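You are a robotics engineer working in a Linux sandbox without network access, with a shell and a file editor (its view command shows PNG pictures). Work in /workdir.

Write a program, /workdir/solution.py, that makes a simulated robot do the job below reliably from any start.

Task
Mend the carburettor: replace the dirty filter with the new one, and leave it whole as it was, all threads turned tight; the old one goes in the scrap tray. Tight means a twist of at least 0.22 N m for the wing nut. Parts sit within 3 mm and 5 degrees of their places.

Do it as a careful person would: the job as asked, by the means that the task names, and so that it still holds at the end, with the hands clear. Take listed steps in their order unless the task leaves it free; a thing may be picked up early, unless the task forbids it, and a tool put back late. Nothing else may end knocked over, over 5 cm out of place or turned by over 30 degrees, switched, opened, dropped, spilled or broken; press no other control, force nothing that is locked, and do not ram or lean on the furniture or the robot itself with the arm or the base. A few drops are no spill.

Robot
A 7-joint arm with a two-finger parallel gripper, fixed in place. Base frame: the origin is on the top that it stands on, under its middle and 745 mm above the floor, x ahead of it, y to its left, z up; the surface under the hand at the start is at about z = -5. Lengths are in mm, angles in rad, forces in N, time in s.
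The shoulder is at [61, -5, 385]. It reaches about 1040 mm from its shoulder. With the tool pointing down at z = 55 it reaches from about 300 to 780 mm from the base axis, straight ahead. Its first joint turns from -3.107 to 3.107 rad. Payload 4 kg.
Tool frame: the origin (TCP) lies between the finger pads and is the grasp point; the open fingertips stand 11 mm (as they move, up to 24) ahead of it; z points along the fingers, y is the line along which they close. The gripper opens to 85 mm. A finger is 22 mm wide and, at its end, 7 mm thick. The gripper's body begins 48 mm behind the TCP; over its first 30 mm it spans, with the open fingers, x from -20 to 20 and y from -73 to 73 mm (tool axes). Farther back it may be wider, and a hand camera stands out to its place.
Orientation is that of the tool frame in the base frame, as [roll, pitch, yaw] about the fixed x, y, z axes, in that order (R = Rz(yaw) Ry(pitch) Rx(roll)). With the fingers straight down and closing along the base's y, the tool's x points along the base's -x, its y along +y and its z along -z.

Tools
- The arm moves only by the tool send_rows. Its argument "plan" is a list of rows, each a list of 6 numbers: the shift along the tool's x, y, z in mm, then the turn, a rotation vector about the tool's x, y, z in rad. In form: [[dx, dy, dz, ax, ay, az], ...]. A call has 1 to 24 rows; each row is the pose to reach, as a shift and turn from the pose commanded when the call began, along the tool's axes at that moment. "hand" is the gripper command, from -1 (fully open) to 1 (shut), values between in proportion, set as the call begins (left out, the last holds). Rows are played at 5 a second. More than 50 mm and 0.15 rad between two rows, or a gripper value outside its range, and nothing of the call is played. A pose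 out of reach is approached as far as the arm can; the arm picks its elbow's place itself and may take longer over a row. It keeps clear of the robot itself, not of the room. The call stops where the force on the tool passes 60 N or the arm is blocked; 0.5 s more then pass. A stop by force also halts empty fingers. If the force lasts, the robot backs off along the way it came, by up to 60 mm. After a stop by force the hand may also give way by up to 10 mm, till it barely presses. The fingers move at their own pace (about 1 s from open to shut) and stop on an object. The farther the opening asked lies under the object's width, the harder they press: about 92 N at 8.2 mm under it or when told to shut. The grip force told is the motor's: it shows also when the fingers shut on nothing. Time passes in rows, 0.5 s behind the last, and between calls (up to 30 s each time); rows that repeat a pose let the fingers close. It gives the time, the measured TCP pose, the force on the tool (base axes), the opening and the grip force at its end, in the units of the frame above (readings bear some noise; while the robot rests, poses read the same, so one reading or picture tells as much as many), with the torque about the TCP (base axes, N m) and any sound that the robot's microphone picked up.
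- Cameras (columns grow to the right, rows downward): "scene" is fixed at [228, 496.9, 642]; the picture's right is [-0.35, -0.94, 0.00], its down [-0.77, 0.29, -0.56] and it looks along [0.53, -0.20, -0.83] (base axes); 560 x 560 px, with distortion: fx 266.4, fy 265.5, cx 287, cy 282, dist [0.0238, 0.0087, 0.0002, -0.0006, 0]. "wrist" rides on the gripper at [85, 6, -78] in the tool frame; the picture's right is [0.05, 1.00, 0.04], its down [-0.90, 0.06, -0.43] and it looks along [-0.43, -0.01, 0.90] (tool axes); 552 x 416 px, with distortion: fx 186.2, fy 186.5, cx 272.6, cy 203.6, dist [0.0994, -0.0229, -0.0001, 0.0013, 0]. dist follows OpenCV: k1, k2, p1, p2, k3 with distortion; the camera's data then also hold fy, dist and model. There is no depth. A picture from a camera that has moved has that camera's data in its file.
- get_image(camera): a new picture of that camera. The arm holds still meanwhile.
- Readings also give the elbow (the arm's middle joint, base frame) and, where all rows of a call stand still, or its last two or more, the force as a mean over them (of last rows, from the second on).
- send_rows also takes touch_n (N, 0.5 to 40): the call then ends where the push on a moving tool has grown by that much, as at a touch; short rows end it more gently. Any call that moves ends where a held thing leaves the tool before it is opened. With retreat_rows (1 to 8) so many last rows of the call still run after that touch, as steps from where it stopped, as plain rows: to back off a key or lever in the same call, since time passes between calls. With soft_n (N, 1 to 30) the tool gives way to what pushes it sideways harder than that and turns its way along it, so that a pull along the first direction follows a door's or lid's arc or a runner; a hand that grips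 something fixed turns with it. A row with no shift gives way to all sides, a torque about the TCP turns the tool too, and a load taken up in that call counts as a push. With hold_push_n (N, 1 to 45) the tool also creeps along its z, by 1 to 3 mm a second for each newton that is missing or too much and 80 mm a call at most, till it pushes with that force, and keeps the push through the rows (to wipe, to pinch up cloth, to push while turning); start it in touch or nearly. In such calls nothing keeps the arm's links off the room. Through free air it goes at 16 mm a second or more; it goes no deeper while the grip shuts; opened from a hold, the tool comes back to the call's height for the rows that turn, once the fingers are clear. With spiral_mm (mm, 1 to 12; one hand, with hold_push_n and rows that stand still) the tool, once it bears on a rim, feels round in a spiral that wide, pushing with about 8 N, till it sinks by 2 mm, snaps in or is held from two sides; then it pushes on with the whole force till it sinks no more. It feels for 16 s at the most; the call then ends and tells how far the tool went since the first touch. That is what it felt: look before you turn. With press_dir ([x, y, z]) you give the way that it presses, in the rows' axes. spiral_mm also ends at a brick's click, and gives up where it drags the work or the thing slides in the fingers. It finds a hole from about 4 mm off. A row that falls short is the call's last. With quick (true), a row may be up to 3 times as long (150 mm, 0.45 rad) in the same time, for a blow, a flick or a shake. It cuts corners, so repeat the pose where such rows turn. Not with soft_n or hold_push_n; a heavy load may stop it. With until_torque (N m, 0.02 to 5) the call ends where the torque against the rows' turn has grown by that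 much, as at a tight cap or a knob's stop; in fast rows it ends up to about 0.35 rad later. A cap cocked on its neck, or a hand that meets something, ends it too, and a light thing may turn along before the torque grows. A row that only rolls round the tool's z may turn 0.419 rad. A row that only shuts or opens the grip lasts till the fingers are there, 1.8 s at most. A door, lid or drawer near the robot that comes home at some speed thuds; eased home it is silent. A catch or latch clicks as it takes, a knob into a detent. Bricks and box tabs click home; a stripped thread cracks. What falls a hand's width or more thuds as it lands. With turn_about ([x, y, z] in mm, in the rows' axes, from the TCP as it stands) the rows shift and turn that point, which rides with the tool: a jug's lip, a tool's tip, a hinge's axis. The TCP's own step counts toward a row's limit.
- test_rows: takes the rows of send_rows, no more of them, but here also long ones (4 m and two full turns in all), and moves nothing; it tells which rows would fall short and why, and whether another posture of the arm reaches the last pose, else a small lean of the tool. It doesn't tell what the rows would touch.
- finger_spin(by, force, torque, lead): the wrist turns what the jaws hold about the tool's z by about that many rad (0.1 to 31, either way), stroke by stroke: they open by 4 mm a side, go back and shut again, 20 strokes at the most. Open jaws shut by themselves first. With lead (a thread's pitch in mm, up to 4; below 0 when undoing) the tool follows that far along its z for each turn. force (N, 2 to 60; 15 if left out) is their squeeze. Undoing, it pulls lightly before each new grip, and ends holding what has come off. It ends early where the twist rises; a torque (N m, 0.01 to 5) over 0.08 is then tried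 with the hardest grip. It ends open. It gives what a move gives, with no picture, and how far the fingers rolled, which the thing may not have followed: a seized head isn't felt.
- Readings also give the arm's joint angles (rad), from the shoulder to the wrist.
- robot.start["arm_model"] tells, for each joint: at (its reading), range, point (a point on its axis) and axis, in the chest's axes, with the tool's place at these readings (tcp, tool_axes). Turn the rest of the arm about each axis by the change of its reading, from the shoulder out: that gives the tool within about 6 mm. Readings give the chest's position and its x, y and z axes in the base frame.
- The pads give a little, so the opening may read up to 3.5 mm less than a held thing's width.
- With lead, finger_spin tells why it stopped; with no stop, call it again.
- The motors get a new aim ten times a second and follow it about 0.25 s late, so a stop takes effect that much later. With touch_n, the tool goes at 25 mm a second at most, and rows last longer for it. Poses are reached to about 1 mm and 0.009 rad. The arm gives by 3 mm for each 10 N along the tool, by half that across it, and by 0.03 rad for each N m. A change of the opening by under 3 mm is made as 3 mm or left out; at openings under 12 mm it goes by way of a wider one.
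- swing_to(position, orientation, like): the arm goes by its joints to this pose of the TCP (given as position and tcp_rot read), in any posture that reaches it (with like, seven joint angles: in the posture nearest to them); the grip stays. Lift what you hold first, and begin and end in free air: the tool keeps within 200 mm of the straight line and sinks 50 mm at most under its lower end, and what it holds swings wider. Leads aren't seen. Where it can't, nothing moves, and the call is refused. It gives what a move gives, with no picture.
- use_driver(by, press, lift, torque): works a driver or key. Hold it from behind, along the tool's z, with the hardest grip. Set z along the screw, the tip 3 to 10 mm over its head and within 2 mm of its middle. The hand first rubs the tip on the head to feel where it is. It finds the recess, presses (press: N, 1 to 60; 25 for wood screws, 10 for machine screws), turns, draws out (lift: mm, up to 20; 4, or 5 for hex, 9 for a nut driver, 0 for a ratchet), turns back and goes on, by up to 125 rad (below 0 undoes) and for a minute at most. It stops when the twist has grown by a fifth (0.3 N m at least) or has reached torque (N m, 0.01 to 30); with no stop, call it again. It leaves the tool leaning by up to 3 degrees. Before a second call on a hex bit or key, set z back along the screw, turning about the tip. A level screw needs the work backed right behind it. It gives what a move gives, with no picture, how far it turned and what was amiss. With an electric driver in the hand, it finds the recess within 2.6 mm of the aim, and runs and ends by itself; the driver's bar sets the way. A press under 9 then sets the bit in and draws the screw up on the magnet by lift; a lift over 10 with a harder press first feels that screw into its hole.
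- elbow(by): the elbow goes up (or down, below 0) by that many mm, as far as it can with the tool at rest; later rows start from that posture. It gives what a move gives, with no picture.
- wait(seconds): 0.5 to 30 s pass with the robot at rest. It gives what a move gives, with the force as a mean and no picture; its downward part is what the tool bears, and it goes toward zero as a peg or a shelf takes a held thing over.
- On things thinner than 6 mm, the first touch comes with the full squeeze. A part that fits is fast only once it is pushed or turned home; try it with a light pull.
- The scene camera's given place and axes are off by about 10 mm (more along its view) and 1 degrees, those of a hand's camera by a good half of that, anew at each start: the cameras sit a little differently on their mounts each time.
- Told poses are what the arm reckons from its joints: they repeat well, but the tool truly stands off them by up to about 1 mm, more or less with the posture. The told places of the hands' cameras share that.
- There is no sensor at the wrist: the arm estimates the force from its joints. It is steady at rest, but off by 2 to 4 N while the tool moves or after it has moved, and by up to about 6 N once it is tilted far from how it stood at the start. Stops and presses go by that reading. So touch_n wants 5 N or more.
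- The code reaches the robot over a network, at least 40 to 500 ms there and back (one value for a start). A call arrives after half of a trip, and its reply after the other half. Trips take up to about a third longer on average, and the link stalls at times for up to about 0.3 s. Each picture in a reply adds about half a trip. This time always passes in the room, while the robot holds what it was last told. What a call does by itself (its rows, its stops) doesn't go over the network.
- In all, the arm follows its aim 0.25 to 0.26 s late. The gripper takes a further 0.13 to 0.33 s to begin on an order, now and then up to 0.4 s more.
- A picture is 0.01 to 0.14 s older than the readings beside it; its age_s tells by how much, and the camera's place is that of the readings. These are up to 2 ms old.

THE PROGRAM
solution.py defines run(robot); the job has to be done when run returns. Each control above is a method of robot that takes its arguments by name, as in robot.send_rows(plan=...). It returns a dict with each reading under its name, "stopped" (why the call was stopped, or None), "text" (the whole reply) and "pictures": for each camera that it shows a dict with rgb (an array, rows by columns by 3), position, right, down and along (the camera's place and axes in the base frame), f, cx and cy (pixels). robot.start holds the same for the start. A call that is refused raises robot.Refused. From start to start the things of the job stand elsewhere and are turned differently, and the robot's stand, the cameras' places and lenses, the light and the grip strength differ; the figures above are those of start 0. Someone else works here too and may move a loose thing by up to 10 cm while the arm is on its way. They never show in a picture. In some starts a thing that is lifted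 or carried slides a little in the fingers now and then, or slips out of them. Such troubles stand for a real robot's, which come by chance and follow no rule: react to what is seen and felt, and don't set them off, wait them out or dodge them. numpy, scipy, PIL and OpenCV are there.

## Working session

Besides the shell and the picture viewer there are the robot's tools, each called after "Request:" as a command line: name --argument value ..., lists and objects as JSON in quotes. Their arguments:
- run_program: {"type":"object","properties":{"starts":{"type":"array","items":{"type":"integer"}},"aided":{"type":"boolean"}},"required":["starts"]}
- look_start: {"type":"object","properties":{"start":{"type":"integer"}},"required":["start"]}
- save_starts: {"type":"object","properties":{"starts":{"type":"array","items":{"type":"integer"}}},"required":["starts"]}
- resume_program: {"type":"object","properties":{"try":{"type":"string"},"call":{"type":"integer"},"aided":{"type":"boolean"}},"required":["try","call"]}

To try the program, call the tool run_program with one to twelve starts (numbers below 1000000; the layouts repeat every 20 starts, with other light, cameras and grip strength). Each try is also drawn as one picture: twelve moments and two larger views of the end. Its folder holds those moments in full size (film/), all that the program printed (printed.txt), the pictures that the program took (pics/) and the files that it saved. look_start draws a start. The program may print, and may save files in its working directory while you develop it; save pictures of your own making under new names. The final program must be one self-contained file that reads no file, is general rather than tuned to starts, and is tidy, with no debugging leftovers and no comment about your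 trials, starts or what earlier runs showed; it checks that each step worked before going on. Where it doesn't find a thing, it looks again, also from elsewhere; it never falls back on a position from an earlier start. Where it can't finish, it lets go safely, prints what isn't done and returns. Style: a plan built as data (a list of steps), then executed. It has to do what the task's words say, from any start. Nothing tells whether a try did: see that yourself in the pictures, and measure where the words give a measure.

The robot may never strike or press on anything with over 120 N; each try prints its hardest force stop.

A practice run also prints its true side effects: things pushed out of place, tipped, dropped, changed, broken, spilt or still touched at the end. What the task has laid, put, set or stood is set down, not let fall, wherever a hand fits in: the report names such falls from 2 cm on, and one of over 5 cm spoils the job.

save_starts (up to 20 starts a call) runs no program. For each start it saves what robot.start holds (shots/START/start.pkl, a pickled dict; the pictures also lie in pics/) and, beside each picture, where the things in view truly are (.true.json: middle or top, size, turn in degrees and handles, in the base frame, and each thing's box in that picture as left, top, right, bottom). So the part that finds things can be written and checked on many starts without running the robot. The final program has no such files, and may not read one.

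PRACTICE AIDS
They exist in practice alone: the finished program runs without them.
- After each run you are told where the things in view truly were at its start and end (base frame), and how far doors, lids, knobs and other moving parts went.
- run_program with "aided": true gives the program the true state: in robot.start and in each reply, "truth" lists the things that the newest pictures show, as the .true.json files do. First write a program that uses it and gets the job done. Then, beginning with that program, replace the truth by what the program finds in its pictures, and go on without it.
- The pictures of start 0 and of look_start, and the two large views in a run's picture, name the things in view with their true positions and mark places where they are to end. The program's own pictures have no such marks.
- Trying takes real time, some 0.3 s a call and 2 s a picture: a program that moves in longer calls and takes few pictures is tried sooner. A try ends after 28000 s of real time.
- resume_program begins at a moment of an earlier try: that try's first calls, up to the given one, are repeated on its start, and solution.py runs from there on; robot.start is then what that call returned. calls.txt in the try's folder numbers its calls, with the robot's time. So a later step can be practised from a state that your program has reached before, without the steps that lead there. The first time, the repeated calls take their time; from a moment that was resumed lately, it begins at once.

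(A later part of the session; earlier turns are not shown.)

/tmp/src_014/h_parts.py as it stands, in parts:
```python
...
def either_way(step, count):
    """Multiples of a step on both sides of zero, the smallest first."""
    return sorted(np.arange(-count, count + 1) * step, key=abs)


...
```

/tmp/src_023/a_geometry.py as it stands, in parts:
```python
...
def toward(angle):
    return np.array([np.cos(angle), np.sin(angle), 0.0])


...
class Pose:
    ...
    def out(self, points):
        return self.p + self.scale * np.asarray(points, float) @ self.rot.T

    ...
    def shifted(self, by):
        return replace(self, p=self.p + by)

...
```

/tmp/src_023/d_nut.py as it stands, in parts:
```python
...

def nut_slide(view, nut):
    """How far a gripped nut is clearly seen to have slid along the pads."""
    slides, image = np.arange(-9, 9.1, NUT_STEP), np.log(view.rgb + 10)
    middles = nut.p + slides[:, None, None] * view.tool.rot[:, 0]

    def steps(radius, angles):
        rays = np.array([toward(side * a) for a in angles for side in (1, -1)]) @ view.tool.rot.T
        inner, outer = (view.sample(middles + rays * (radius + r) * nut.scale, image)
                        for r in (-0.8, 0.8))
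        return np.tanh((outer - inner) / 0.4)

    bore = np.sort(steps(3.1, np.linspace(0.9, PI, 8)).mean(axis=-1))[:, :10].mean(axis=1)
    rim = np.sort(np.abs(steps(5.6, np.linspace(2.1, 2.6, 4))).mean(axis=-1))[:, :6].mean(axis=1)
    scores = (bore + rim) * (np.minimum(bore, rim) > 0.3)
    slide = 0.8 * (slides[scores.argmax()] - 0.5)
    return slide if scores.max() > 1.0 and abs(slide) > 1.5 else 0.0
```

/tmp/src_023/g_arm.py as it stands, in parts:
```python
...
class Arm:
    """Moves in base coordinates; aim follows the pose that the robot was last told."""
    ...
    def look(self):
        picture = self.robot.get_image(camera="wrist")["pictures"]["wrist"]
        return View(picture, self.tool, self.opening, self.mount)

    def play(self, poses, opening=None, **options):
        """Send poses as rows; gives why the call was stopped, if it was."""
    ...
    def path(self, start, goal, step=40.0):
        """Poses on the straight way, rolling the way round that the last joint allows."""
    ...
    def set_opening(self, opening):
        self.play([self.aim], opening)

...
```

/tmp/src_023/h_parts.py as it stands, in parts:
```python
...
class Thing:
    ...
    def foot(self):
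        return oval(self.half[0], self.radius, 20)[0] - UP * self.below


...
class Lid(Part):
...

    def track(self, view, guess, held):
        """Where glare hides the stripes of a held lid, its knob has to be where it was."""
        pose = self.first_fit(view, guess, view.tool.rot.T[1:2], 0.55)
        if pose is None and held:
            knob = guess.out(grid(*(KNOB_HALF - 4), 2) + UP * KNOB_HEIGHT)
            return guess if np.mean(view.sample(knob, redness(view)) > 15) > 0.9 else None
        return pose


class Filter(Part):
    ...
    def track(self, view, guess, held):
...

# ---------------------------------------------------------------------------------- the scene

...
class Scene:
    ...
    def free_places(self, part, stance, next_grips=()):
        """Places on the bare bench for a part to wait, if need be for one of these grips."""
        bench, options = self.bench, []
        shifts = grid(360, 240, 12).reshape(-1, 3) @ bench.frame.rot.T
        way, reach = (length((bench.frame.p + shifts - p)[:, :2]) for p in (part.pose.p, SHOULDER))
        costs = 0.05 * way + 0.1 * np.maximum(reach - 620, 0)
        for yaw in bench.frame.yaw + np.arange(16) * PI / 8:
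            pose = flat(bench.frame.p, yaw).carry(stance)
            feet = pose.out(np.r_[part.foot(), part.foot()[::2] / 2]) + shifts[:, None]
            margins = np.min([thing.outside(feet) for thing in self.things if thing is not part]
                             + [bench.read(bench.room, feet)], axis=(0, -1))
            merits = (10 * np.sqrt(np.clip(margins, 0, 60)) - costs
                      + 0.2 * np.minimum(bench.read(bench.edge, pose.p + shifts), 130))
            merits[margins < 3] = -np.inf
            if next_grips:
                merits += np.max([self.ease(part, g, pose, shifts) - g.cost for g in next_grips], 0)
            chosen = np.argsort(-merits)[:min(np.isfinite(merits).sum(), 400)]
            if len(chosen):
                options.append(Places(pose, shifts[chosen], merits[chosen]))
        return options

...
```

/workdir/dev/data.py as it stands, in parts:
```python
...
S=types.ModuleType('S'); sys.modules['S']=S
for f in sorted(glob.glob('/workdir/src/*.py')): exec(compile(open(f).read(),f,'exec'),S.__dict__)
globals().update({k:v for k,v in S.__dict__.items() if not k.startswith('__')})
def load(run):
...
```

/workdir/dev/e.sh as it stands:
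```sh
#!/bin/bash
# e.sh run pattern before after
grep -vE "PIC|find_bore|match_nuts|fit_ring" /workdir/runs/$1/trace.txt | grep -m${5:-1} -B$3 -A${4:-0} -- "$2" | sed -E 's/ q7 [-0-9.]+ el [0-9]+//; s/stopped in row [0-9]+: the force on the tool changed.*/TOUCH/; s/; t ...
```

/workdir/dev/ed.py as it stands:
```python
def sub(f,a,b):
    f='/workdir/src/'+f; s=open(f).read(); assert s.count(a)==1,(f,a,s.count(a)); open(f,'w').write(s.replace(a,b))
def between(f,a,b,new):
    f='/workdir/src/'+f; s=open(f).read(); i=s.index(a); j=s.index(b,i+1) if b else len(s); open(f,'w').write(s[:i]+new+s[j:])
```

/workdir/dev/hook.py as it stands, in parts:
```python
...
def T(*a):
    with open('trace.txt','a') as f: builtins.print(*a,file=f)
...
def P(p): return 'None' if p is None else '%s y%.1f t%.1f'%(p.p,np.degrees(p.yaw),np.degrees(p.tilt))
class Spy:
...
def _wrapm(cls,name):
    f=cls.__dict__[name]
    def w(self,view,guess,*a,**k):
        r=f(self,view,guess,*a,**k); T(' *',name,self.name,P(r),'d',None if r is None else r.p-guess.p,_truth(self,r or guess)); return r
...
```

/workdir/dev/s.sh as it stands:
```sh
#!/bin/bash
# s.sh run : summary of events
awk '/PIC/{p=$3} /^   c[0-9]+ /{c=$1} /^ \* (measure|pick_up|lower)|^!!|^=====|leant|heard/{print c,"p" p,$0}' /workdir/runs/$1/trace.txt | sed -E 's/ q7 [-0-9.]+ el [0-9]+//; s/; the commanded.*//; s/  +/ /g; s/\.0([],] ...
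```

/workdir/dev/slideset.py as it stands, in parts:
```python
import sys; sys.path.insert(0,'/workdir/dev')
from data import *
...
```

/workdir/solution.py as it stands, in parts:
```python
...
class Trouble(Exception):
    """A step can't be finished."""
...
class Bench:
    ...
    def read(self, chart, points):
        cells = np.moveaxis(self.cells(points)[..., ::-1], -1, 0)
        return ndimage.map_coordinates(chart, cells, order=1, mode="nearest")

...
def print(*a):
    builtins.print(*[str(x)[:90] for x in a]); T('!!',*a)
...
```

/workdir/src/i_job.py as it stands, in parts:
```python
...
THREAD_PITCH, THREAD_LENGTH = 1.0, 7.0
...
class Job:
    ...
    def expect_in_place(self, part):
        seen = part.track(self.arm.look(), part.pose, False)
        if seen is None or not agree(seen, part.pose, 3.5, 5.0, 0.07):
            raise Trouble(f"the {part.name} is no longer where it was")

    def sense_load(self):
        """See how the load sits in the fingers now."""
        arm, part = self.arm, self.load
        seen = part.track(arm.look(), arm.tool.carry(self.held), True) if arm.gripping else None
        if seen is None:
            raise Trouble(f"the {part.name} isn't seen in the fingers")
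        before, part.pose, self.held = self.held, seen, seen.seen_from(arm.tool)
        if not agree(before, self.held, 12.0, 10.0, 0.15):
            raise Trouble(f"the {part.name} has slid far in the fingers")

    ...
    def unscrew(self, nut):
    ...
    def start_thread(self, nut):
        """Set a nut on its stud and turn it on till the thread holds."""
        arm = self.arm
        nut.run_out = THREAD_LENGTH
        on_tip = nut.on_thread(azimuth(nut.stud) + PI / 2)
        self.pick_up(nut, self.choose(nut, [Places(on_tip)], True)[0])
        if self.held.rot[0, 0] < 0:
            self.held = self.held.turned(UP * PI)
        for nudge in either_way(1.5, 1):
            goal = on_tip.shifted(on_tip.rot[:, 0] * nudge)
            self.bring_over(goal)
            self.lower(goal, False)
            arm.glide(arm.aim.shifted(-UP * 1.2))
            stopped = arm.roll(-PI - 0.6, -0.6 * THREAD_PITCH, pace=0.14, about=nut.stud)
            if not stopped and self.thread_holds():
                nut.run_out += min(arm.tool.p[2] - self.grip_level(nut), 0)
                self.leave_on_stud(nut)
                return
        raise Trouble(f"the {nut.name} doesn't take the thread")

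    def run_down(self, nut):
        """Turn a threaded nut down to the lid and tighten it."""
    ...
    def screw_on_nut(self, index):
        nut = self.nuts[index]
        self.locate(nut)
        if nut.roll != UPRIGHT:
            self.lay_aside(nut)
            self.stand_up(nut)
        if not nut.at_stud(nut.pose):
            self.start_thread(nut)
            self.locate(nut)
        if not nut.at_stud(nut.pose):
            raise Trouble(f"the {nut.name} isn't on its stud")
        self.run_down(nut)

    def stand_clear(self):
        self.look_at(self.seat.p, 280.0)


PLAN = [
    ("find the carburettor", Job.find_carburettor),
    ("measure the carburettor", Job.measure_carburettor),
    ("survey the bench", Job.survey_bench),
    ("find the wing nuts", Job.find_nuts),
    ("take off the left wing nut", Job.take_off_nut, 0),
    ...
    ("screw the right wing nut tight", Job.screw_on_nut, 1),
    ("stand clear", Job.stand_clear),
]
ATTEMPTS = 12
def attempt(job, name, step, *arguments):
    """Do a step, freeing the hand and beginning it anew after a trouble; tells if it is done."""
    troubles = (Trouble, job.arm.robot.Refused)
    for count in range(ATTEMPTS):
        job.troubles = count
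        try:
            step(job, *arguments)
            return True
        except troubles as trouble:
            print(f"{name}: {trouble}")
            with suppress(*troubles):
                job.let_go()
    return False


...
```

```bash
cd /workdir && cat > /tmp/e4.py <<'EOF'
import sys; sys.path.insert(0,'/workdir/dev')
from ed import *
between('d_nut.py','def nut_slide',None,'')
between('h_parts.py','''    def track(self, view, guess, held):
        """It counts as unmoved''','# ---------------------------------------------------------------------------------- the scene','''    def track(self, look, guess, held):
        """The fingers hide too much of it; their opening tells whether it is there."""
        return guess


''')
sub('h_parts.py','''    def track(self, view, guess, held):
        """Where glare hides the stripes of a held lid, its knob has to be where it was."""
''','''    def track(self, look, guess, held):
        """Where glare hides the stripes of a held lid, its knob has to be where it was."""
        view = look()
''')
sub('h_parts.py','''    def track(self, view, guess, held):
        if not held:''','''    def track(self, look, guess, held):
        view = look()
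        if not held:''')
sub('i_job.py','part.track(self.arm.look(), ','part.track(self.arm.look, ')
sub('i_job.py','part.track(arm.look(), ','part.track(arm.look, ')
sub('h_parts.py','''            feet = pose.out(np.r_[part.foot(), part.foot()[::2] / 2]) + shifts[:, None]
''','''            feet = pose.out(np.r_[foot, foot[::2] * 0.6, foot[::5] * 0.2]) + shifts[:, None]
''')
sub('h_parts.py','''        bench, options = self.bench, []
''','''        bench, foot, options = self.bench, part.foot(), []
''')
sub('i_job.py','''        for nudge in either_way(1.5, 1):
            goal = on_tip.shifted(on_tip.rot[:, 0] * nudge)
''','''        for goal in (on_tip, on_tip.shifted(toward(2.4 * self.troubles))):
''')
EOF
python3 /tmp/e4.py; tail -5 src/d_nut.py; sed -i 's/    def w(self,view,guess,\*a,\*\*k):/    def w(self,view,guess,*a,**k):\n        if cls is Nut and name=="track": view()/' dev/hook.py; dev/build.sh; dev/s.sh 025_start32 | sed -n '/take off the left/,/take off the right/p';  dev/s.sh 025_start36 | sed -n '/screw the left/,/screw the right/p'
```

```text
    score *= view.shows(points) & (length(points - guess.p) < reach)
    cell = np.unravel_index(score.argmax(), score.shape)
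    return score[cell], replace(guess, p=points[cell])


c48 p16 ===== take off the left call 48
c50 p17 measure left [591.8 -51.9 120.1] y93.2 t0.0 TRUE [593, -52, 119] y94.0 t0 z[110, 128]
c116 p19 !! take off the left: stopped in row 6: the held thing left the tool
c124 p23 lower left goal [ 546.9 -402.5 -0.4] y-63.3 t0.0 tool z 16.8
c133 p24 measure left [ 547.2 -404.9 -0.4] y117.3 t0.0 TRUE [547, -405, -1] y117.0 t0 z[-10, 8]
c133 p24 ===== take off the right call 133
c290 p60 ===== screw the left tight call 290
c292 p61 measure left [589.2 173.6 3.3] y3.0 t0.0 TRUE [589, 174, 3] y3.0 t0 z[-6, 11]
c292 p61 pick_up left rough False cost 0.0 tool [589.2 173.6 19.8] y3.0 t0.0
c301 p63 !! screw the left tight: the fingers miss the left wing nut
c306 p64 measure left None TRUE [642, 232, 3] y3.0 t0 z[-6, 11]
c309 p65 measure left None TRUE [642, 232, 3] y3.0 t0 z[-6, 11]
c314 p67 measure left [641.2 232.4 3.3] y3.0 t0.0 TRUE [642, 232, 3] y3.0 t0 z[-6, 11]
c314 p67 pick_up left rough True cost 27.0 tool [644.4 227.5 21.4] y123.0 t31.5
c329 p73 lower left goal [639. 173.8 3.3] y0.6 t0.0 tool z 21.3
c335 p74 measure left [639. 174.9 3.3] y138.4 t0.0 TRUE [639, 175, 3] y-42.0 t0 z[-6, 11]
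c335 p74 pick_up left rough False cost 0.0 tool [639. 174.9 19.8] y-41.6 t0.0
c352 p80 lower left goal [511.2 381.6 126.7] y130.2 t0.0 tool z 142.9
c364 p81 measure left [510.7 382.1 123.9] y93.2 t0.0 TRUE [511, 382, 124] y-84.0 t0 z[115, 132]
c416 p81 ===== screw the right tight call 416
```

```bash
cd /workdir && cat > /tmp/e5.py <<'EOF'
import sys; sys.path.insert(0,'/workdir/dev')
from ed import *
sub('i_job.py','''        self.run_down(nut)

''','''        self.run_down(nut)
        if nut.run_out > THREAD_LENGTH / 2:
            self.unscrew(nut)
            raise Trouble(f"the {nut.name} jams before it is down on the lid")

''')
sub('i_job.py','''    ("stand clear", Job.stand_clear),
''','''    ("see that the dirty filter is still in the tray", Job.scrap_dirty_filter),
    ("stand clear", Job.stand_clear),
''')
sub('i_job.py','''    """Do a step, freeing the hand and beginning it anew after a trouble; tells if it is done."""
    troubles = (Trouble, job.arm.robot.Refused)
''','''    """Do a step, freeing the hand and beginning it anew after a trouble; tells if it is done.

    A refused call and a fit that breaks down on a picture count as troubles too.
    """
    troubles = (Trouble, job.arm.robot.Refused, ValueError, IndexError, cv2.error)
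''')
EOF
python3 /tmp/e5.py; dev/build.sh final; awk 'length>100{print FILENAME":"FNR": "$0}' src/*.py; python3 -m pyflakes solution.py; python3 - <<'EOF'
import re,ast,collections
s=open('/workdir/solution.py').read()
t=ast.parse(s)
names=set()
for n in ast.walk(t):
    if isinstance(n,(ast.FunctionDef,ast.ClassDef)): names.add(n.name)
    if isinstance(n,ast.Name) and isinstance(n.ctx,ast.Store): names.add(n.id)
    if isinstance(n,ast.Attribute) and isinstance(n.ctx,ast.Store): names.add(n.attr)
    if isinstance(n,ast.alias): names.add(n.asname or n.name)
c=collections.Counter(re.findall(r'\w+',s))
print([n for n in names if c[n]<2])
EOF
grep -n -B3 -A2 "^# -----" solution.py | grep -v "^--" | cut -c1-70 | head -80
```

```text
src/f_bench.py:104:         if 95 < half[0] < 170 and 60 < half[1] < 120 and cv2.contourArea(outline) > 0.87 * np.prod(sides):
src/g_arm.py:92:             self.aim = self.aim.shifted(way * (way @ (self.tool.p - self.aim.p)) / (way @ way + 1e-9))
src/i_job.py:391:         """Marks of the lid from camera places (x, y, height in its axes, and a turn of the hand)."""
['run']
23-    """A step can't be finished."""
24-
25-
26:# -----------------------------------------------------------------
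27-
28-def wrap(angle, period=2 * PI):
141-    return sign * (spine + radius * normals), sign * normals
142-
143-
144:# ----------------------------------------------------------------
145-
146-class View:
312-def best_of(scored):
313-    return max(scored, key=lambda entry: entry[0])
314-
315:# ----------------------------------------------------------------
316-# Its origin is the middle of its flat top, with x toward one of i
317-
424-    return pose, marks
425-
426-
427:# ----------------------------------------------------------------
428-# A nut's origin is the middle of the top of its hub, with x along
429-
495-    return score[cell], replace(guess, p=points[cell])
496-
497-
498:# ----------------------------------------------------------------
499-# A filter's origin is the middle of its top face, with x along it
500-
534-    return agreeing / max(marks.sought, 40) * (eye[2] > 0.3 * leng
535-
536-
537:# ----------------------------------------------------------------
538-
539-def tints(rgb):
641-            yaw = np.radians(degrees) + (PI / 2 if sides[1] > side
642-            yield flat(points[0, 0] + np.r_[middle, 0] * step, yaw
643-
644:# ----------------------------------------------------------------
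645-
646-SHOULDER, WRIST_REACH, WRIST_BEHIND = np.array([60.0, 0.0, 385.0])
811-                self.aim = self.tool
812-
813-
814:# ----------------------------------------------------------------
815-
816-LEANS = (0.0, 0.15, 0.3, 0.45, 0.6)
1075-        return guess
1076-
1077-
1078:# ---------------------------------------------------------------
1079-
1080-HERE = np.zeros((1, 3))
1200-        raise Trouble("there is no place to look from")
1201-
1202-
1203:# ---------------------------------------------------------------
1204-
1205-FOOT_HALF, FOOT_HEIGHT, BODY_HALF = (66.0, 47.0), 10.0, (50.0, 40
python3.13: No module named pyflakes
```

```bash
cd /workdir && cat > /tmp/e6.py <<'EOF'
import sys; sys.path.insert(0,'/workdir/dev')
from ed import *
sub('f_bench.py','''        if 95 < half[0] < 170 and 60 < half[1] < 120 and cv2.contourArea(outline) > 0.87 * np.prod(sides):
''','''        rectangular = cv2.contourArea(outline) > 0.87 * np.prod(sides)
        if rectangular and 95 < half[0] < 170 and 60 < half[1] < 120:
''')
sub('g_arm.py','''            self.aim = self.aim.shifted(way * (way @ (self.tool.p - self.aim.p)) / (way @ way + 1e-9))
''','''            share = way @ (self.tool.p - self.aim.p) / (way @ way + 1e-9)
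            self.aim = self.aim.shifted(way * share)
''')
sub('i_job.py','''Marks of the lid from camera places (x, y, height in its axes, and a turn of the hand).''','''Marks of the lid from camera places (x, y, z in its axes, and a turn of the hand).''')
import glob
for f in sorted(glob.glob('/workdir/src/*.py')):
    s=open(f).read().strip('\n')+('\n' if 'i_job' in f else '\n\n\n'); open(f,'w').write(s)
EOF
python3 /tmp/e6.py
cat > dev/x3.py <<'EOF'
DROP={'left':None,'job':None,'rng':None}
_follow=Arm.follow
def follow(self,poses,opening=None,**o):
    job=DROP['job']
    if DROP['left'] is not None and job.load is not None:
        n=DROP['left']
        if n<len(poses):
            DROP['left']=None
            if n: _follow(self,poses[:n],opening,**o)
            T('!! RELEASE',job.load.name,P(self.tool)); a=self.asked
            self.set_opening(job.grip.open_to); self.play([self.aim]*2)
            return 'released'
        DROP['left']-=len(poses)
    return _follow(self,poses,opening,**o)
Arm.follow=follow
@guarded
def run(robot):
    global SPY
    SPY=Spy(robot); job=Job(SPY); DROP['job']=job
    rng=np.random.default_rng(int(robot.start['pictures']['wrist']['rgb'].sum())%100000)
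    for e in PLAN[:6]:
        if not attempt(job,*e): return
    for e in PLAN[6:10]:
        DROP['left']=int(rng.integers(12,48)); n=SPY.n
        ok=attempt(job,*e); print(ok,SPY.n-n)
        if not ok: return
ATTEMPTS=5
EOF
dev/build.sh dev/resume.py dev/x3.py; cp -r src /tmp/src_026
```

```text
(no output)
```

Request:
run_program --starts '[41,43,45,47,52,54,56,58]' --aided true

```text
start 41: the program ran to its end; ended at 512 s after 289 calls; force stops 0; side effects: none; picture: runs/026_start41/film.png
truly, at the start (base frame, mm): new filter middle [526.0, -394.0, 15.0], turned -121.0 degrees; air cleaner lid middle [585.0, -231.0, 114.0], turned 92.0 degrees; wing nut middle [587.0, -288.0, 120.0], turned 92.0 degrees; wing nut middle [582.0, -174.0, 121.0], turned -126.0 degrees; dirty filter middle [585.0, -231.0, 86.0], turned 92.0 degrees; scrap tray top [576.0, 35.0, -2.0], turned 96.0 degrees; carburettor leaflet middle [273.0, -138.0, 127.0], turned 90.0 degrees
truly, at the end (base frame, mm): new filter middle [526.0, -394.0, 15.0], turned -121.0 degrees; air cleaner lid middle [658.0, -435.0, 6.0], turned 71.0 degrees; wing nut middle [451.0, -128.0, 3.0], turned -143.0 degrees; dirty filter middle [580.0, -36.0, 48.0], turned -30.0 degrees; scrap tray top [576.0, 35.0, -2.0], turned 96.0 degrees; carburettor leaflet middle [273.0, -138.0, 127.0], turned 90.0 degrees; scrap tray middle [576.0, 35.0, 10.0], turned 96.0 degrees
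truly, parts that move: blue kit box left front ear turns from 90 (shut) to 0 (open) degrees: -0 at the start, -0 to -0 on the way, -0 at the end; blue kit box left side turns from 90 (shut) to 0 (open) degrees: 0 at the start, 0 to 0 on the way, 0 at the end; blue kit box left back ear turns from 90 (shut) to 0 (open) degrees: 0 at the start, 0 to 0 on the way, 0 at the end
take off the lid: released
True 30
put the dirty filter in the scrap tray: released
put the dirty filter in the scrap tray: the scrap tray isn't seen
put the dirty filter in the scrap tray: the scrap tray isn't seen
put the dirty filter in the scrap tray: the scrap tray isn't seen
put the dirty filter in the scrap tray: the scrap tray isn't seen
False 93

start 43: the program ran to its end; ended at 806 s after 443 calls; force stops 0; side effects: af dirty was dropped, not set down; picture: runs/026_start43/film.png
truly, at the start (base frame, mm): new filter middle [585.0, -377.0, 13.0], turned -68.0 degrees; air cleaner lid middle [590.0, -204.0, 110.0], turned 96.0 degrees; wing nut middle [595.0, -259.0, 116.0], turned -111.0 degrees; wing nut middle [584.0, -148.0, 116.0], turned 96.0 degrees; dirty filter middle [590.0, -204.0, 82.0], turned 96.0 degrees; scrap tray top [560.0, 55.0, -4.0], turned 105.0 degrees; scrap tray middle [560.0, 55.0, 6.0], turned 105.0 degrees
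truly, at the end (base frame, mm): new filter middle [589.0, -203.0, 82.0], turned 95.0 degrees; air cleaner lid middle [747.0, -180.0, 4.0], turned 92.0 degrees; wing nut middle [451.0, -256.0, 0.0], turned 116.0 degrees; wing nut middle [447.0, -111.0, 0.0], turned 71.0 degrees; dirty filter middle [572.0, 55.0, 17.0], turned 106.0 degrees; scrap tray top [560.0, 55.0, -4.0], turned 105.0 degrees; carburettor leaflet middle [264.0, -92.0, 125.0], turned 92.0 degrees; scrap tray middle [560.0, 55.0, 6.0], turned 105.0 degrees
truly, parts that move: blue kit box left front ear turns from 90 (shut) to 0 (open) degrees: -0 at the start, -0 to -0 on the way, -0 at the end; blue kit box left side turns from 90 (shut) to 0 (open) degrees: 0 at the start, 0 to 0 on the way, 0 at the end
take off the lid: released
True 27
put the dirty filter in the scrap tray: released
True 34
fit the new filter: released
True 56
put the lid back: released
put the lid back: the lid is nowhere to be seen
put the lid back: the lid is nowhere to be seen
put the lid back: the lid is nowhere to be seen
put the lid back: the lid is nowhere to be seen
False 121

start 45: the program ran to its end; ended at 744 s after 390 calls; force stops 0; side effects: af dirty was dropped, not set down; af new was dropped, not set down; af lid was dropped, not set down; picture: runs/026_start45/film.png
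truly, at the start (base frame, mm): new filter middle [616.0, -438.0, 17.0], turned -16.0 degrees; air cleaner lid middle [570.0, -283.0, 120.0], turned 89.0 degrees; wing nut middle [568.0, -342.0, 127.0], turned 179.0 degrees; wing nut middle [571.0, -223.0, 126.0], turned 89.0 degrees; dirty filter middle [570.0, -283.0, 90.0], turned 89.0 degrees; scrap tray top [583.0, -17.0, -2.0], turned 80.0 degrees; carburettor leaflet middle [347.0, -190.0, 127.0], turned 80.0 degrees; scrap tray middle [583.0, -17.0, 10.0], turned 80.0 degrees
truly, at the end (base frame, mm): 
truly, parts that move: blue kit box left front ear turns from 90 (shut) to 0 (open) degrees: -0 at the start, -0 to -0 on the way, -0 at the end; blue kit box left side turns from 90 (shut) to 0 (open) degrees: 0 at the start, 0 to 0 on the way, 0 at the end
take off the lid: released
True 26
put the dirty filter in the scrap tray: released
True 58
fit the new filter: released
True 61
put the lid back: released
True 57

start 47: the program ran to its end; ended at 824 s after 449 calls; force stops 0; side effects: none; picture: runs/026_start47/film.png
truly, at the start (base frame, mm): new filter middle [569.0, -423.0, 13.0], turned -44.0 degrees; air cleaner lid middle [568.0, -175.0, 112.0], turned 95.0 degrees; wing nut middle [573.0, -232.0, 117.0], turned 95.0 degrees; dirty filter middle [568.0, -175.0, 83.0], turned 95.0 degrees; scrap tray top [560.0, 59.0, -5.0], turned 91.0 degrees; kit box leaflet middle [343.0, -578.0, 124.0], turned -85.0 degrees; blue kit box left front ear middle [105.0, -414.0, -7.0], turned to -0.0 degrees (shut 90.0, open 0.0); hub bearing middle [91.0, -334.0, 2.0], turned -140.0 degrees; blue kit box left side middle [138.0, -516.0, -7.0], turned to 0.0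 degrees (shut 90.0, open 0.0); dust cap middle [77.0, -222.0, 2.0], turned -53.0 degrees; blue kit box left back ear middle [170.0, -617.0, -7.0], turned to 0.0 degrees (shut 90.0, open 0.0); blue kit box front wall middle [0.0, -449.0, -7.0], turned to -0.0 degrees (shut 90.0, open 0.0); grease pot middle [13.0, -267.0, 4.0], turned -33.0 degrees; carburettor leaflet middle [276.0, -73.0, 124.0], turned 108.0 degrees; blue kit box wall top middle [-9.0, -422.0, -7.0], turned to -0.0 degrees (shut 90.0, open 0.0); blue kit box inner wall middle [-17.0, -396.0, -7.0], turned to 0.0 degrees (shut 90.0, open 0.0)
truly, at the end (base frame, mm): new filter middle [569.0, -423.0, 13.0], turned -44.0 degrees; air cleaner lid middle [702.0, -139.0, 3.0], turned 94.0 degrees; wing nut middle [654.0, -335.0, 0.0], turned -54.0 degrees; wing nut middle [410.0, 98.0, 0.0], turned 26.0 degrees; dirty filter middle [575.0, 50.0, 17.0], turned 77.0 degrees; scrap tray top [561.0, 59.0, -5.0], turned 91.0 degrees; carburettor leaflet middle [276.0, -73.0, 124.0], turned 108.0 degrees; scrap tray middle [561.0, 59.0, 7.0], turned 91.0 degrees
truly, parts that move: blue kit box left front ear turns from 90 (shut) to 0 (open) degrees: -0 at the start, -0 to -0 on the way, -0 at the end; blue kit box left side turns from 90 (shut) to 0 (open) degrees: 0 at the start, 0 to 0 on the way, 0 at the end; blue kit box left back ear turns from 90 (shut) to 0 (open) degrees: 0 at the start, 0 to 0 on the way, 0 at the end; blue kit box front wall turns from 90 (shut) to 0 (open) degrees: -0 at the start, -0 to -0 on the way, -0 at the end; blue kit box wall top turns from 90 (shut) to 0 (open) degrees: -0 at the start, -0 to -0 on the way, -0 at the end; blue kit box inner wall turns from 90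 (shut) to 0 (open) degrees: 0 at the start, 0 to 0 on the way, 0 at the end; blue kit box left lid wing turns from 90 (shut) to 0 (open) degrees: 0 at the start, 0 to 0 on the way, 0 at the end; blue kit box back wall turns from 90 (shut) to 0 (open) degrees: -0 at the start, -0 to -0 on the way, -0 at the end
take off the lid: released
True 29
put the dirty filter in the scrap tray: released
put the dirty filter in the scrap tray: the dirty filter is nowhere to be seen
put the dirty filter in the scrap tray: the dirty filter is nowhere to be seen
put the dirty filter in the scrap tray: the dirty filter is nowhere to be seen
put the dirty filter in the scrap tray: out of reach
False 209

start 52: the program ran to its end; ended at 750 s after 371 calls; force stops 0; side effects: none; picture: runs/026_start52/film.png
truly, at the start (base frame, mm): new filter middle [658.0, -344.0, 12.0], turned -52.0 degrees; air cleaner lid middle [597.0, -111.0, 114.0], turned 94.0 degrees; wing nut middle [601.0, -169.0, 119.0], turned 94.0 degrees; wing nut middle [593.0, -52.0, 119.0], turned 94.0 degrees; dirty filter middle [597.0, -111.0, 84.0], turned 94.0 degrees; scrap tray top [603.0, 116.0, -6.0], turned 99.0 degrees; carburettor leaflet middle [308.0, 29.0, 123.0], turned 90.0 degrees
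truly, at the end (base frame, mm): new filter middle [596.0, -111.0, 84.0], turned 94.0 degrees; air cleaner lid middle [596.0, -111.0, 114.0], turned 95.0 degrees; wing nut middle [513.0, -262.0, -1.0], turned 119.0 degrees; wing nut middle [530.0, -401.0, -1.0], turned 132.0 degrees; dirty filter middle [613.0, 117.0, 16.0], turned -80.0 degrees; scrap tray top [603.0, 116.0, -6.0], turned 99.0 degrees; carburettor leaflet middle [308.0, 29.0, 123.0], turned 90.0 degrees; scrap tray middle [603.0, 116.0, 6.0], turned 99.0 degrees
truly, parts that move: blue kit box left front ear turns from 90 (shut) to 0 (open) degrees: -0 at the start, -0 to -0 on the way, -0 at the end; blue kit box inner wall turns from 90 (shut) to 0 (open) degrees: -0 at the start, -0 to -0 on the way, -0 at the end; blue kit box wall top turns from 90 (shut) to 0 (open) degrees: -0 at the start, -0 to -0 on the way, -0 at the end; blue kit box front wall turns from 90 (shut) to 0 (open) degrees: -0 at the start, -0 to -0 on the way, -0 at the end; blue kit box left side turns from 90 (shut) to 0 (open) degrees: 0 at the start, 0 to 0 on the way, 0 at the end
take off the lid: released
True 31
put the dirty filter in the scrap tray: released
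True 65
fit the new filter: released
True 50
put the lid back: released
True 21

start 54: the program ran to its end; ended at 737 s after 348 calls; force stops 0; side effects: none; picture: runs/026_start54/film.png
truly, at the start (base frame, mm): new filter middle [558.0, -402.0, 15.0], turned 11.0 degrees; air cleaner lid middle [579.0, -135.0, 116.0], turned 95.0 degrees; wing nut middle [583.0, -193.0, 121.0], turned 95.0 degrees; wing nut middle [574.0, -78.0, 122.0], turned 171.0 degrees; dirty filter middle [579.0, -135.0, 86.0], turned 95.0 degrees; scrap tray top [551.0, 121.0, -3.0], turned 96.0 degrees; kit box leaflet middle [350.0, -536.0, 126.0], turned -85.0 degrees; carburettor leaflet middle [369.0, -5.0, 126.0], turned 103.0 degrees; hub bearing middle [123.0, -284.0, 3.0], turned -49.0 degrees; blue kit box left front ear middle [131.0, -420.0, -6.0], turned to -0.0 degrees (shut 90.0, open 0.0); white lens middle [616.0, -538.0, 18.0], turned 128.0 degrees
truly, at the end (base frame, mm): new filter middle [579.0, -135.0, 86.0], turned 95.0 degrees; air cleaner lid middle [579.0, -135.0, 116.0], turned 95.0 degrees; wing nut middle [705.0, -29.0, 2.0], turned 97.0 degrees; wing nut middle [677.0, -295.0, 2.0], turned -82.0 degrees; dirty filter middle [565.0, 143.0, 19.0], turned 110.0 degrees; carburettor leaflet middle [369.0, -5.0, 126.0], turned 103.0 degrees; scrap tray middle [551.0, 121.0, 7.0], turned 96.0 degrees
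truly, parts that move: blue kit box left front ear turns from 90 (shut) to 0 (open) degrees: -0 at the start, -0 to -0 on the way, -0 at the end; blue kit box left side turns from 90 (shut) to 0 (open) degrees: 0 at the start, 0 to 0 on the way, 0 at the end
take off the lid: released
True 29
put the dirty filter in the scrap tray: released
True 35
fit the new filter: released
True 58
True 26

start 56: the program ran to its end; ended at 599 s after 307 calls; force stops 0; side effects: none; picture: runs/026_start56/film.png
truly, at the start (base frame, mm): new filter middle [740.0, 185.0, 16.0], turned -132.0 degrees; air cleaner lid middle [552.0, 342.0, 114.0], turned 136.0 degrees; wing nut middle [593.0, 302.0, 121.0], turned 80.0 degrees; wing nut middle [512.0, 381.0, 119.0], turned 136.0 degrees; dirty filter middle [552.0, 342.0, 86.0], turned 136.0 degrees; scrap tray top [384.0, 520.0, -2.0], turned 140.0 degrees; carburettor leaflet middle [277.0, 287.0, 127.0], turned 125.0 degrees; hub bearing middle [299.0, -36.0, 5.0], turned -7.0 degrees
truly, at the end (base frame, mm): new filter middle [740.0, 185.0, 16.0], turned -132.0 degrees; air cleaner lid middle [732.0, 356.0, 6.0], turned 137.0 degrees; wing nut middle [588.0, 173.0, 3.0], turned 34.0 degrees; dirty filter middle [406.0, 527.0, 20.0], turned 120.0 degrees; scrap tray top [384.0, 520.0, -2.0], turned 140.0 degrees; carburettor leaflet middle [277.0, 287.0, 127.0], turned 125.0 degrees; scrap tray middle [384.0, 520.0, 9.0], turned 140.0 degrees; dust cap middle [174.0, -34.0, 5.0], turned -40.0 degrees
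truly, parts that move: blue kit box left front ear turns from 90 (shut) to 0 (open) degrees: -0 at the start, -0 to -0 on the way, -0 at the end; blue kit box left side turns from 90 (shut) to 0 (open) degrees: 0 at the start, 0 to 0 on the way, 0 at the end; blue kit box inner wall turns from 90 (shut) to 0 (open) degrees: 0 at the start, 0 to 0 on the way, 0 at the end; blue kit box wall top turns from 90 (shut) to 0 (open) degrees: -0 at the start, -0 to -0 on the way, -0 at the end; blue kit box front wall turns from 90 (shut) to 0 (open) degrees: -0 at the start, -0 to -0 on the way, -0 at the end; blue kit box left back ear turns from 90 (shut) to 0 (open) degrees: 0 at the start, 0 to 0 on the way, 0 at the end
take off the lid: released
True 30
put the dirty filter in the scrap tray: released
put the dirty filter in the scrap tray: the scrap tray isn't seen
put the dirty filter in the scrap tray: the scrap tray isn't seen
put the dirty filter in the scrap tray: the scrap tray isn't seen
put the dirty filter in the scrap tray: the scrap tray isn't seen
False 101

start 58: the program ran to its end; ended at 627 s after 322 calls; force stops 0; side effects: af dirty was dropped, not set down; picture: runs/026_start58/film.png
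truly, at the start (base frame, mm): new filter middle [528.0, -386.0, 17.0], turned 135.0 degrees; air cleaner lid middle [553.0, -171.0, 118.0], turned 90.0 degrees; wing nut middle [554.0, -229.0, 124.0], turned 90.0 degrees; wing nut middle [553.0, -112.0, 124.0], turned 90.0 degrees; dirty filter middle [553.0, -171.0, 89.0], turned 90.0 degrees; scrap tray top [558.0, 92.0, -1.0], turned 71.0 degrees; carburettor leaflet middle [292.0, -69.0, 127.0], turned 84.0 degrees; scrap tray middle [558.0, 92.0, 9.0], turned 71.0 degrees
truly, at the end (base frame, mm): new filter middle [520.0, -394.0, 17.0], turned 143.0 degrees; air cleaner lid middle [432.0, -261.0, 30.0], turned 99.0 degrees; wing nut middle [651.0, -328.0, 4.0], turned 32.0 degrees; wing nut middle [673.0, -38.0, 4.0], turned -52.0 degrees; dirty filter middle [532.0, 126.0, 37.0], turned -148.0 degrees; scrap tray top [558.0, 92.0, -1.0], turned 71.0 degrees; carburettor leaflet middle [291.0, -69.0, 127.0], turned 84.0 degrees; scrap tray middle [558.0, 92.0, 9.0], turned 71.0 degrees
truly, parts that move: blue kit box left front ear turns from 90 (shut) to 0 (open) degrees: -0 at the start, -0 to -0 on the way, -0 at the end; blue kit box left side turns from 90 (shut) to 0 (open) degrees: 0 at the start, 0 to 0 on the way, 0 at the end
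take off the lid: released
True 26
put the dirty filter in the scrap tray: released
put the dirty filter in the scrap tray: the scrap tray isn't seen
put the dirty filter in the scrap tray: the scrap tray isn't seen
put the dirty filter in the scrap tray: the scrap tray isn't seen
put the dirty filter in the scrap tray: the scrap tray isn't seen
False 109
```

```bash
cd /workdir && for s in 41 43 45 47 52 54 56 58; do echo $s; grep RELEASE runs/026_start$s/trace.txt | cut -c11-; done; dev/s.sh 026_start45 | sed -n '/take off the lid call/,$p' | cut -c1-130; python3 - <<'EOF'
import cv2,numpy as np
ims=[cv2.imread(f'/workdir/runs/026_start{s}/film.png')[600:,694:1226] for s in (41,43,45,47,56,58)]
cv2.imwrite('/tmp/m.png',np.vstack([np.hstack(ims[:3]),np.hstack(ims[3:])]))
EOF
```

```text
41
 lid [ 674.6 -441.6  154.9] y-19.9 t8.1
 dirty filter [570.2 -62.3 174.1] y-22.3 t0.8
43
 lid [ 722.  -333.   162.7] y6.2 t8.6
 dirty filter [598.8  62.9 158.5] y105.6 t0.3
 new filter [ 610.5 -246.1  174.6] y57.2 t0.1
 lid [ 638.9 -254.1  172.1] y6.6 t8.8
45
 lid [ 575.  -454.7  180.4] y-39.0 t17.4
 dirty filter [619.8 -23.  178. ] y80.2 t0.2
 new filter [ 593.3 -362.4  189.2] y21.3 t0.4
 lid [ 503.8 -550.3  181.2] y-40.5 t8.6
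47
 lid [ 700.4 -138.4  101.8] y5.0 t1.2
 dirty filter [599.7  56.9 102.4] y91.3 t0.1
52
 lid [ 587.9 -459.6  130.5] y49.4 t0.7
 dirty filter [ 639.7 -107.2  178. ] y94.6 t0.1
 new filter [ 634.1 -231.5  176.5] y9.9 t0.3
 lid [ 595.9 -106.9  173.1] y-85.6 t8.9
54
 lid [ 714.6 -160.1  148.2] y4.6 t1.2
 dirty filter [587.8 138.8 100.4] y96.1 t0.6
 new filter [ 604.2 -185.3  248.8] y-63.4 t0.1
56
 lid [725.6 349.7 141.5] y45.8 t7.4
 dirty filter [404.9 545.7 124.6] y140.0 t0.7
58
 lid [ 524.7 -296.5  174.9] y0.5 t0.3
 dirty filter [519.8 103.2 182. ] y-108.1 t0.4
c188 p27 ===== take off the lid call 188
c191 p28 measure lid [ 570.4 -281.9 116.6] y-91.4 t0.3 TRUE [570, -283, 120] y89.0 t0 z[108, 133]
c191 p28 pick_up lid rough False cost 12.0 tool [ 563.3 -281.7 144.3] y-1.3 t16.9
c203 p32 !! RELEASE lid [ 575. -454.7 180.4] y-39.0 t17.4
c205 p32 !! take off the lid: released
c210 p33 measure lid None TRUE [517, -534, 31] y52.0 t15 z[-7, 69]
c214 p35 measure lid [ 518.5 -533. 27.1] y52.3 t14.5 TRUE [517, -534, 31] y52.0 t15 z[-7, 69]
c214 p35 !! True 26
c214 p35 ===== put the dirty filter in the scrap tray call 214
c220 p37 measure dirty filter [ 570.1 -281.9 109.9] y-91.6 t0.0 TRUE [569, -283, 90] y88.0 t0 z[68, 113]
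c220 p37 pick_up dirty filter rough False cost 0.0 tool [ 613. -283.1 109.9] y88.4 t0.0
c235 p42 !! RELEASE dirty filter [619.8 -23. 178. ] y80.2 t0.2
c236 p42 c236 bring_over/move/set_opening t 497.6 [620.3 -22.9 178. ] y80.2 t0.2 F [0.5, 0.1, -0.3] Mz 0.05 w 35.3 g 0.1 heard: th
c237 p42 !! put the dirty filter in the scrap tray: released
c265 p50 measure dirty filter None TRUE [599, -16, 21] y93.0 t0 z[-2, 43]
c272 p52 measure dirty filter [599. -16.3 39.8] y93.6 t0.0 TRUE [599, -16, 21] y93.0 t0 z[-2, 43]
c272 p52 !! True 58
c272 p52 ===== fit the new filter call 272
c277 p53 measure new filter [ 616.7 -438.2 35.8] y163.8 t0.0 TRUE [616, -438, 17] y-16.0 t0 z[-6, 39]
c277 p53 pick_up new filter rough False cost 0.0 tool [ 628.7 -397. 35.8] y-16.2 t0.0
c293 p57 !! RELEASE new filter [ 593.3 -362.4 189.2] y21.3 t0.4
c295 p57 !! fit the new filter: released
c301 p58 measure new filter None TRUE [639, -511, 22] y29.0 t177 z[-7, 51]
c306 p60 measure new filter [ 638.5 -511.2 41.2] y29.6 t0.0 TRUE [639, -511, 22] y29.0 t177 z[-7, 51]
c306 p60 pick_up new filter rough False cost 12.0 tool [ 617.3 -473.9 41.2] y29.6 t17.2
c325 p67 lower new filter goal [ 570.1 -282.3 109.6] y-91.4 t0.0 tool z 108.8
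c333 p68 measure new filter [ 570.4 -282.7 109.7] y-91.5 t0.0 TRUE [570, -283, 90] y88.0 t180 z[68, 113]
c333 p68 !! True 61
c333 p68 ===== put the lid back call 333
c337 p69 measure lid None TRUE [501, -571, 7] y47.0 t0 z[-6, 19]
c342 p71 measure lid [ 501.9 -571.5 2.9] y46.6 t0.3 TRUE [501, -571, 7] y47.0 t0 z[-6, 19]
c342 p71 pick_up lid rough False cost 6.0 tool [ 499.5 -569.1 29.8] y-43.4 t8.3
c355 p75 !! RELEASE lid [ 503.8 -550.3 181.2] y-40.5 t8.6
c356 p75 c356 travel/move/set_opening t 691.6 [ 504.1 -550.5 181.3] y-40.4 t8.6 F [1.3, 0.2, -0.5] Mz 0.2 w 54.7 g 0.1 heard: thud
c357 p75 !! put the lid back: released
c362 p76 measure lid None TRUE [506, -551, 7] y48.0 t0 z[-6, 19]
c367 p78 measure lid [ 505.9 -551.3 3.1] y48.3 t0.3 TRUE [506, -551, 7] y48.0 t0 z[-6, 19]
c367 p78 pick_up lid rough False cost 0.0 tool [ 506.1 -551.4 28.6] y-41.7 t0.3
c383 p84 lower lid goal [ 570.1 -282.3 116.4] y-91.4 t0.0 tool z 142.2
c390 p85 measure lid [ 570.4 -283.2 116.7] y-91.8 t0.3 
c390 p85 !! True 57
```

View /tmp/m.png

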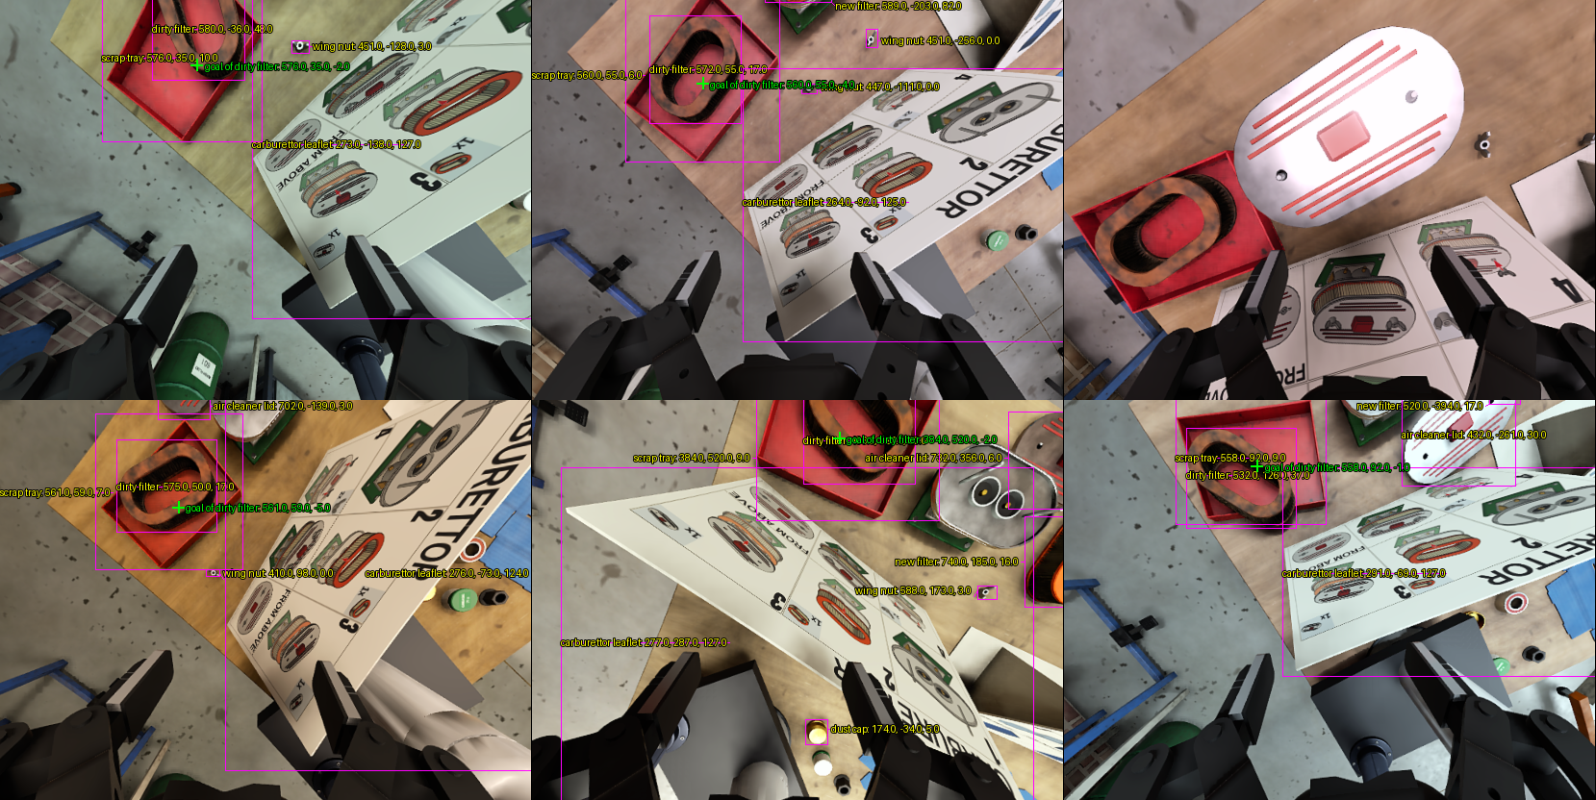

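```bash
cd /workdir && dev/s.sh 026_start47 | sed -n '/RELEASE dirty/,$p' | cut -c1-130 | head -12; dev/e.sh 026_start47 "out of reach" 3 1; dev/s.sh 026_start43 | sed -n '/put the lid back call/,$p' | cut -c1-130 | head -14; for s in 41 56 58 45; do dev/s.sh 026_start$s | grep -A3 "RELEASE dirty" | cut -c1-100; done
```

```text
c262 p42 !! RELEASE dirty filter [599.7 56.9 102.4] y91.3 t0.1
c264 p42 !! put the dirty filter in the scrap tray: released
c271 p44 measure dirty filter None TRUE [575, 50, 17] y77.0 t0 z[-5, 38]
c277 p46 measure dirty filter None TRUE [575, 50, 17] y77.0 t0 z[-5, 38]
c290 p51 measure dirty filter None TRUE [575, 50, 17] y77.0 t0 z[-5, 38]
c298 p53 measure dirty filter None TRUE [575, 50, 17] y77.0 t0 z[-5, 38]
c301 p54 measure dirty filter None TRUE [575, 50, 17] y77.0 t0 z[-5, 38]
c304 p55 measure dirty filter None TRUE [575, 50, 17] y77.0 t0 z[-5, 38]
c309 p57 measure dirty filter None TRUE [575, 50, 17] y77.0 t0 z[-5, 38]
c312 p58 measure dirty filter None TRUE [575, 50, 17] y77.0 t0 z[-5, 38]
c312 p58 !! put the dirty filter in the scrap tray: the dirty filter is nowhere to be seen
c318 p60 measure dirty filter None TRUE [575, 50, 17] y77.0 t0 z[-5, 38]
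 * measure dirty filter None d None TRUE [575, 50, 17] y77.0 t0 z[-5, 38]
 c446 travel/rise_for/move t 810.3 [461.1 -33.7 334.1] y39.2 t23.1 F [-0.2, 1.2, -0.3] Mz 0.05 w 85.2 g 0.1
 c447 look_at/travel/move t 816.4 [348.1 39.7 334.3] y-136.3 t17.3 F [-0.3, 1.3, -0.6] Mz 0.22 w 85.2 g 0.1
 c448 look_at/travel/move t 822.6 [291.5 76.1 333.7] y-45.0 t14.9 F [-2.8, 1.6, 1.9] Mz 0.14 w 85.2 g 0.1 out of reach, approached as far as the arm can: row 13 (row 13: the ar
!! put the dirty filter in the scrap tray: out of reach

c322 p60 ===== put the lid back call 322
c326 p61 measure lid [ 718.9 -330. 0.9] y-83.5 t0.7 TRUE [718, -330, 4] y96.0 t0 z[-8, 15]
c326 p61 pick_up lid rough False cost 6.0 tool [ 715.6 -330.2 28. ] y6.5 t8.0
c338 p65 !! RELEASE lid [ 638.9 -254.1 172.1] y6.6 t8.8
c340 p65 !! put the lid back: released
c346 p66 measure lid None TRUE [747, -180, 4] y92.0 t180 z[-8, 15]
c369 p73 !! put the lid back: the lid is nowhere to be seen
c373 p74 measure lid None TRUE [747, -180, 4] y92.0 t180 z[-8, 15]
c394 p81 !! put the lid back: the lid is nowhere to be seen
c398 p82 measure lid None TRUE [747, -180, 4] y92.0 t180 z[-8, 15]
c418 p89 !! put the lid back: the lid is nowhere to be seen
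c422 p90 measure lid None TRUE [747, -180, 4] y92.0 t180 z[-8, 15]
c442 p97 !! put the lid back: the lid is nowhere to be seen
c443 p97 !! False 121
c213 p41 !! RELEASE dirty filter [570.2 -62.3 174.1] y-22.3 t0.8
c214 p41 c214 travel/move/set_opening t 421.4 [570.5 -62.1 174.5] y-22.7 t0.8 F [-0.5, -1.2, -0.6] M
c215 p41 !! put the dirty filter in the scrap tray: released
c235 p48 !! put the dirty filter in the scrap tray: the scrap tray isn't seen
c225 p42 !! RELEASE dirty filter [404.9 545.7 124.6] y140.0 t0.7
c227 p42 !! put the dirty filter in the scrap tray: released
c247 p49 !! put the dirty filter in the scrap tray: the scrap tray isn't seen
c266 p56 !! put the dirty filter in the scrap tray: the scrap tray isn't seen
c232 p41 !! RELEASE dirty filter [519.8 103.2 182. ] y-108.1 t0.4
c234 p41 !! put the dirty filter in the scrap tray: released
c253 p48 !! put the dirty filter in the scrap tray: the scrap tray isn't seen
c275 p55 !! put the dirty filter in the scrap tray: the scrap tray isn't seen
c235 p42 !! RELEASE dirty filter [619.8 -23. 178. ] y80.2 t0.2
c236 p42 c236 bring_over/move/set_opening t 497.6 [620.3 -22.9 178. ] y80.2 t0.2 F [0.5, 0.1, -0.3] 
c237 p42 !! put the dirty filter in the scrap tray: released
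c265 p50 measure dirty filter None TRUE [599, -16, 21] y93.0 t0 z[-2, 43]
```

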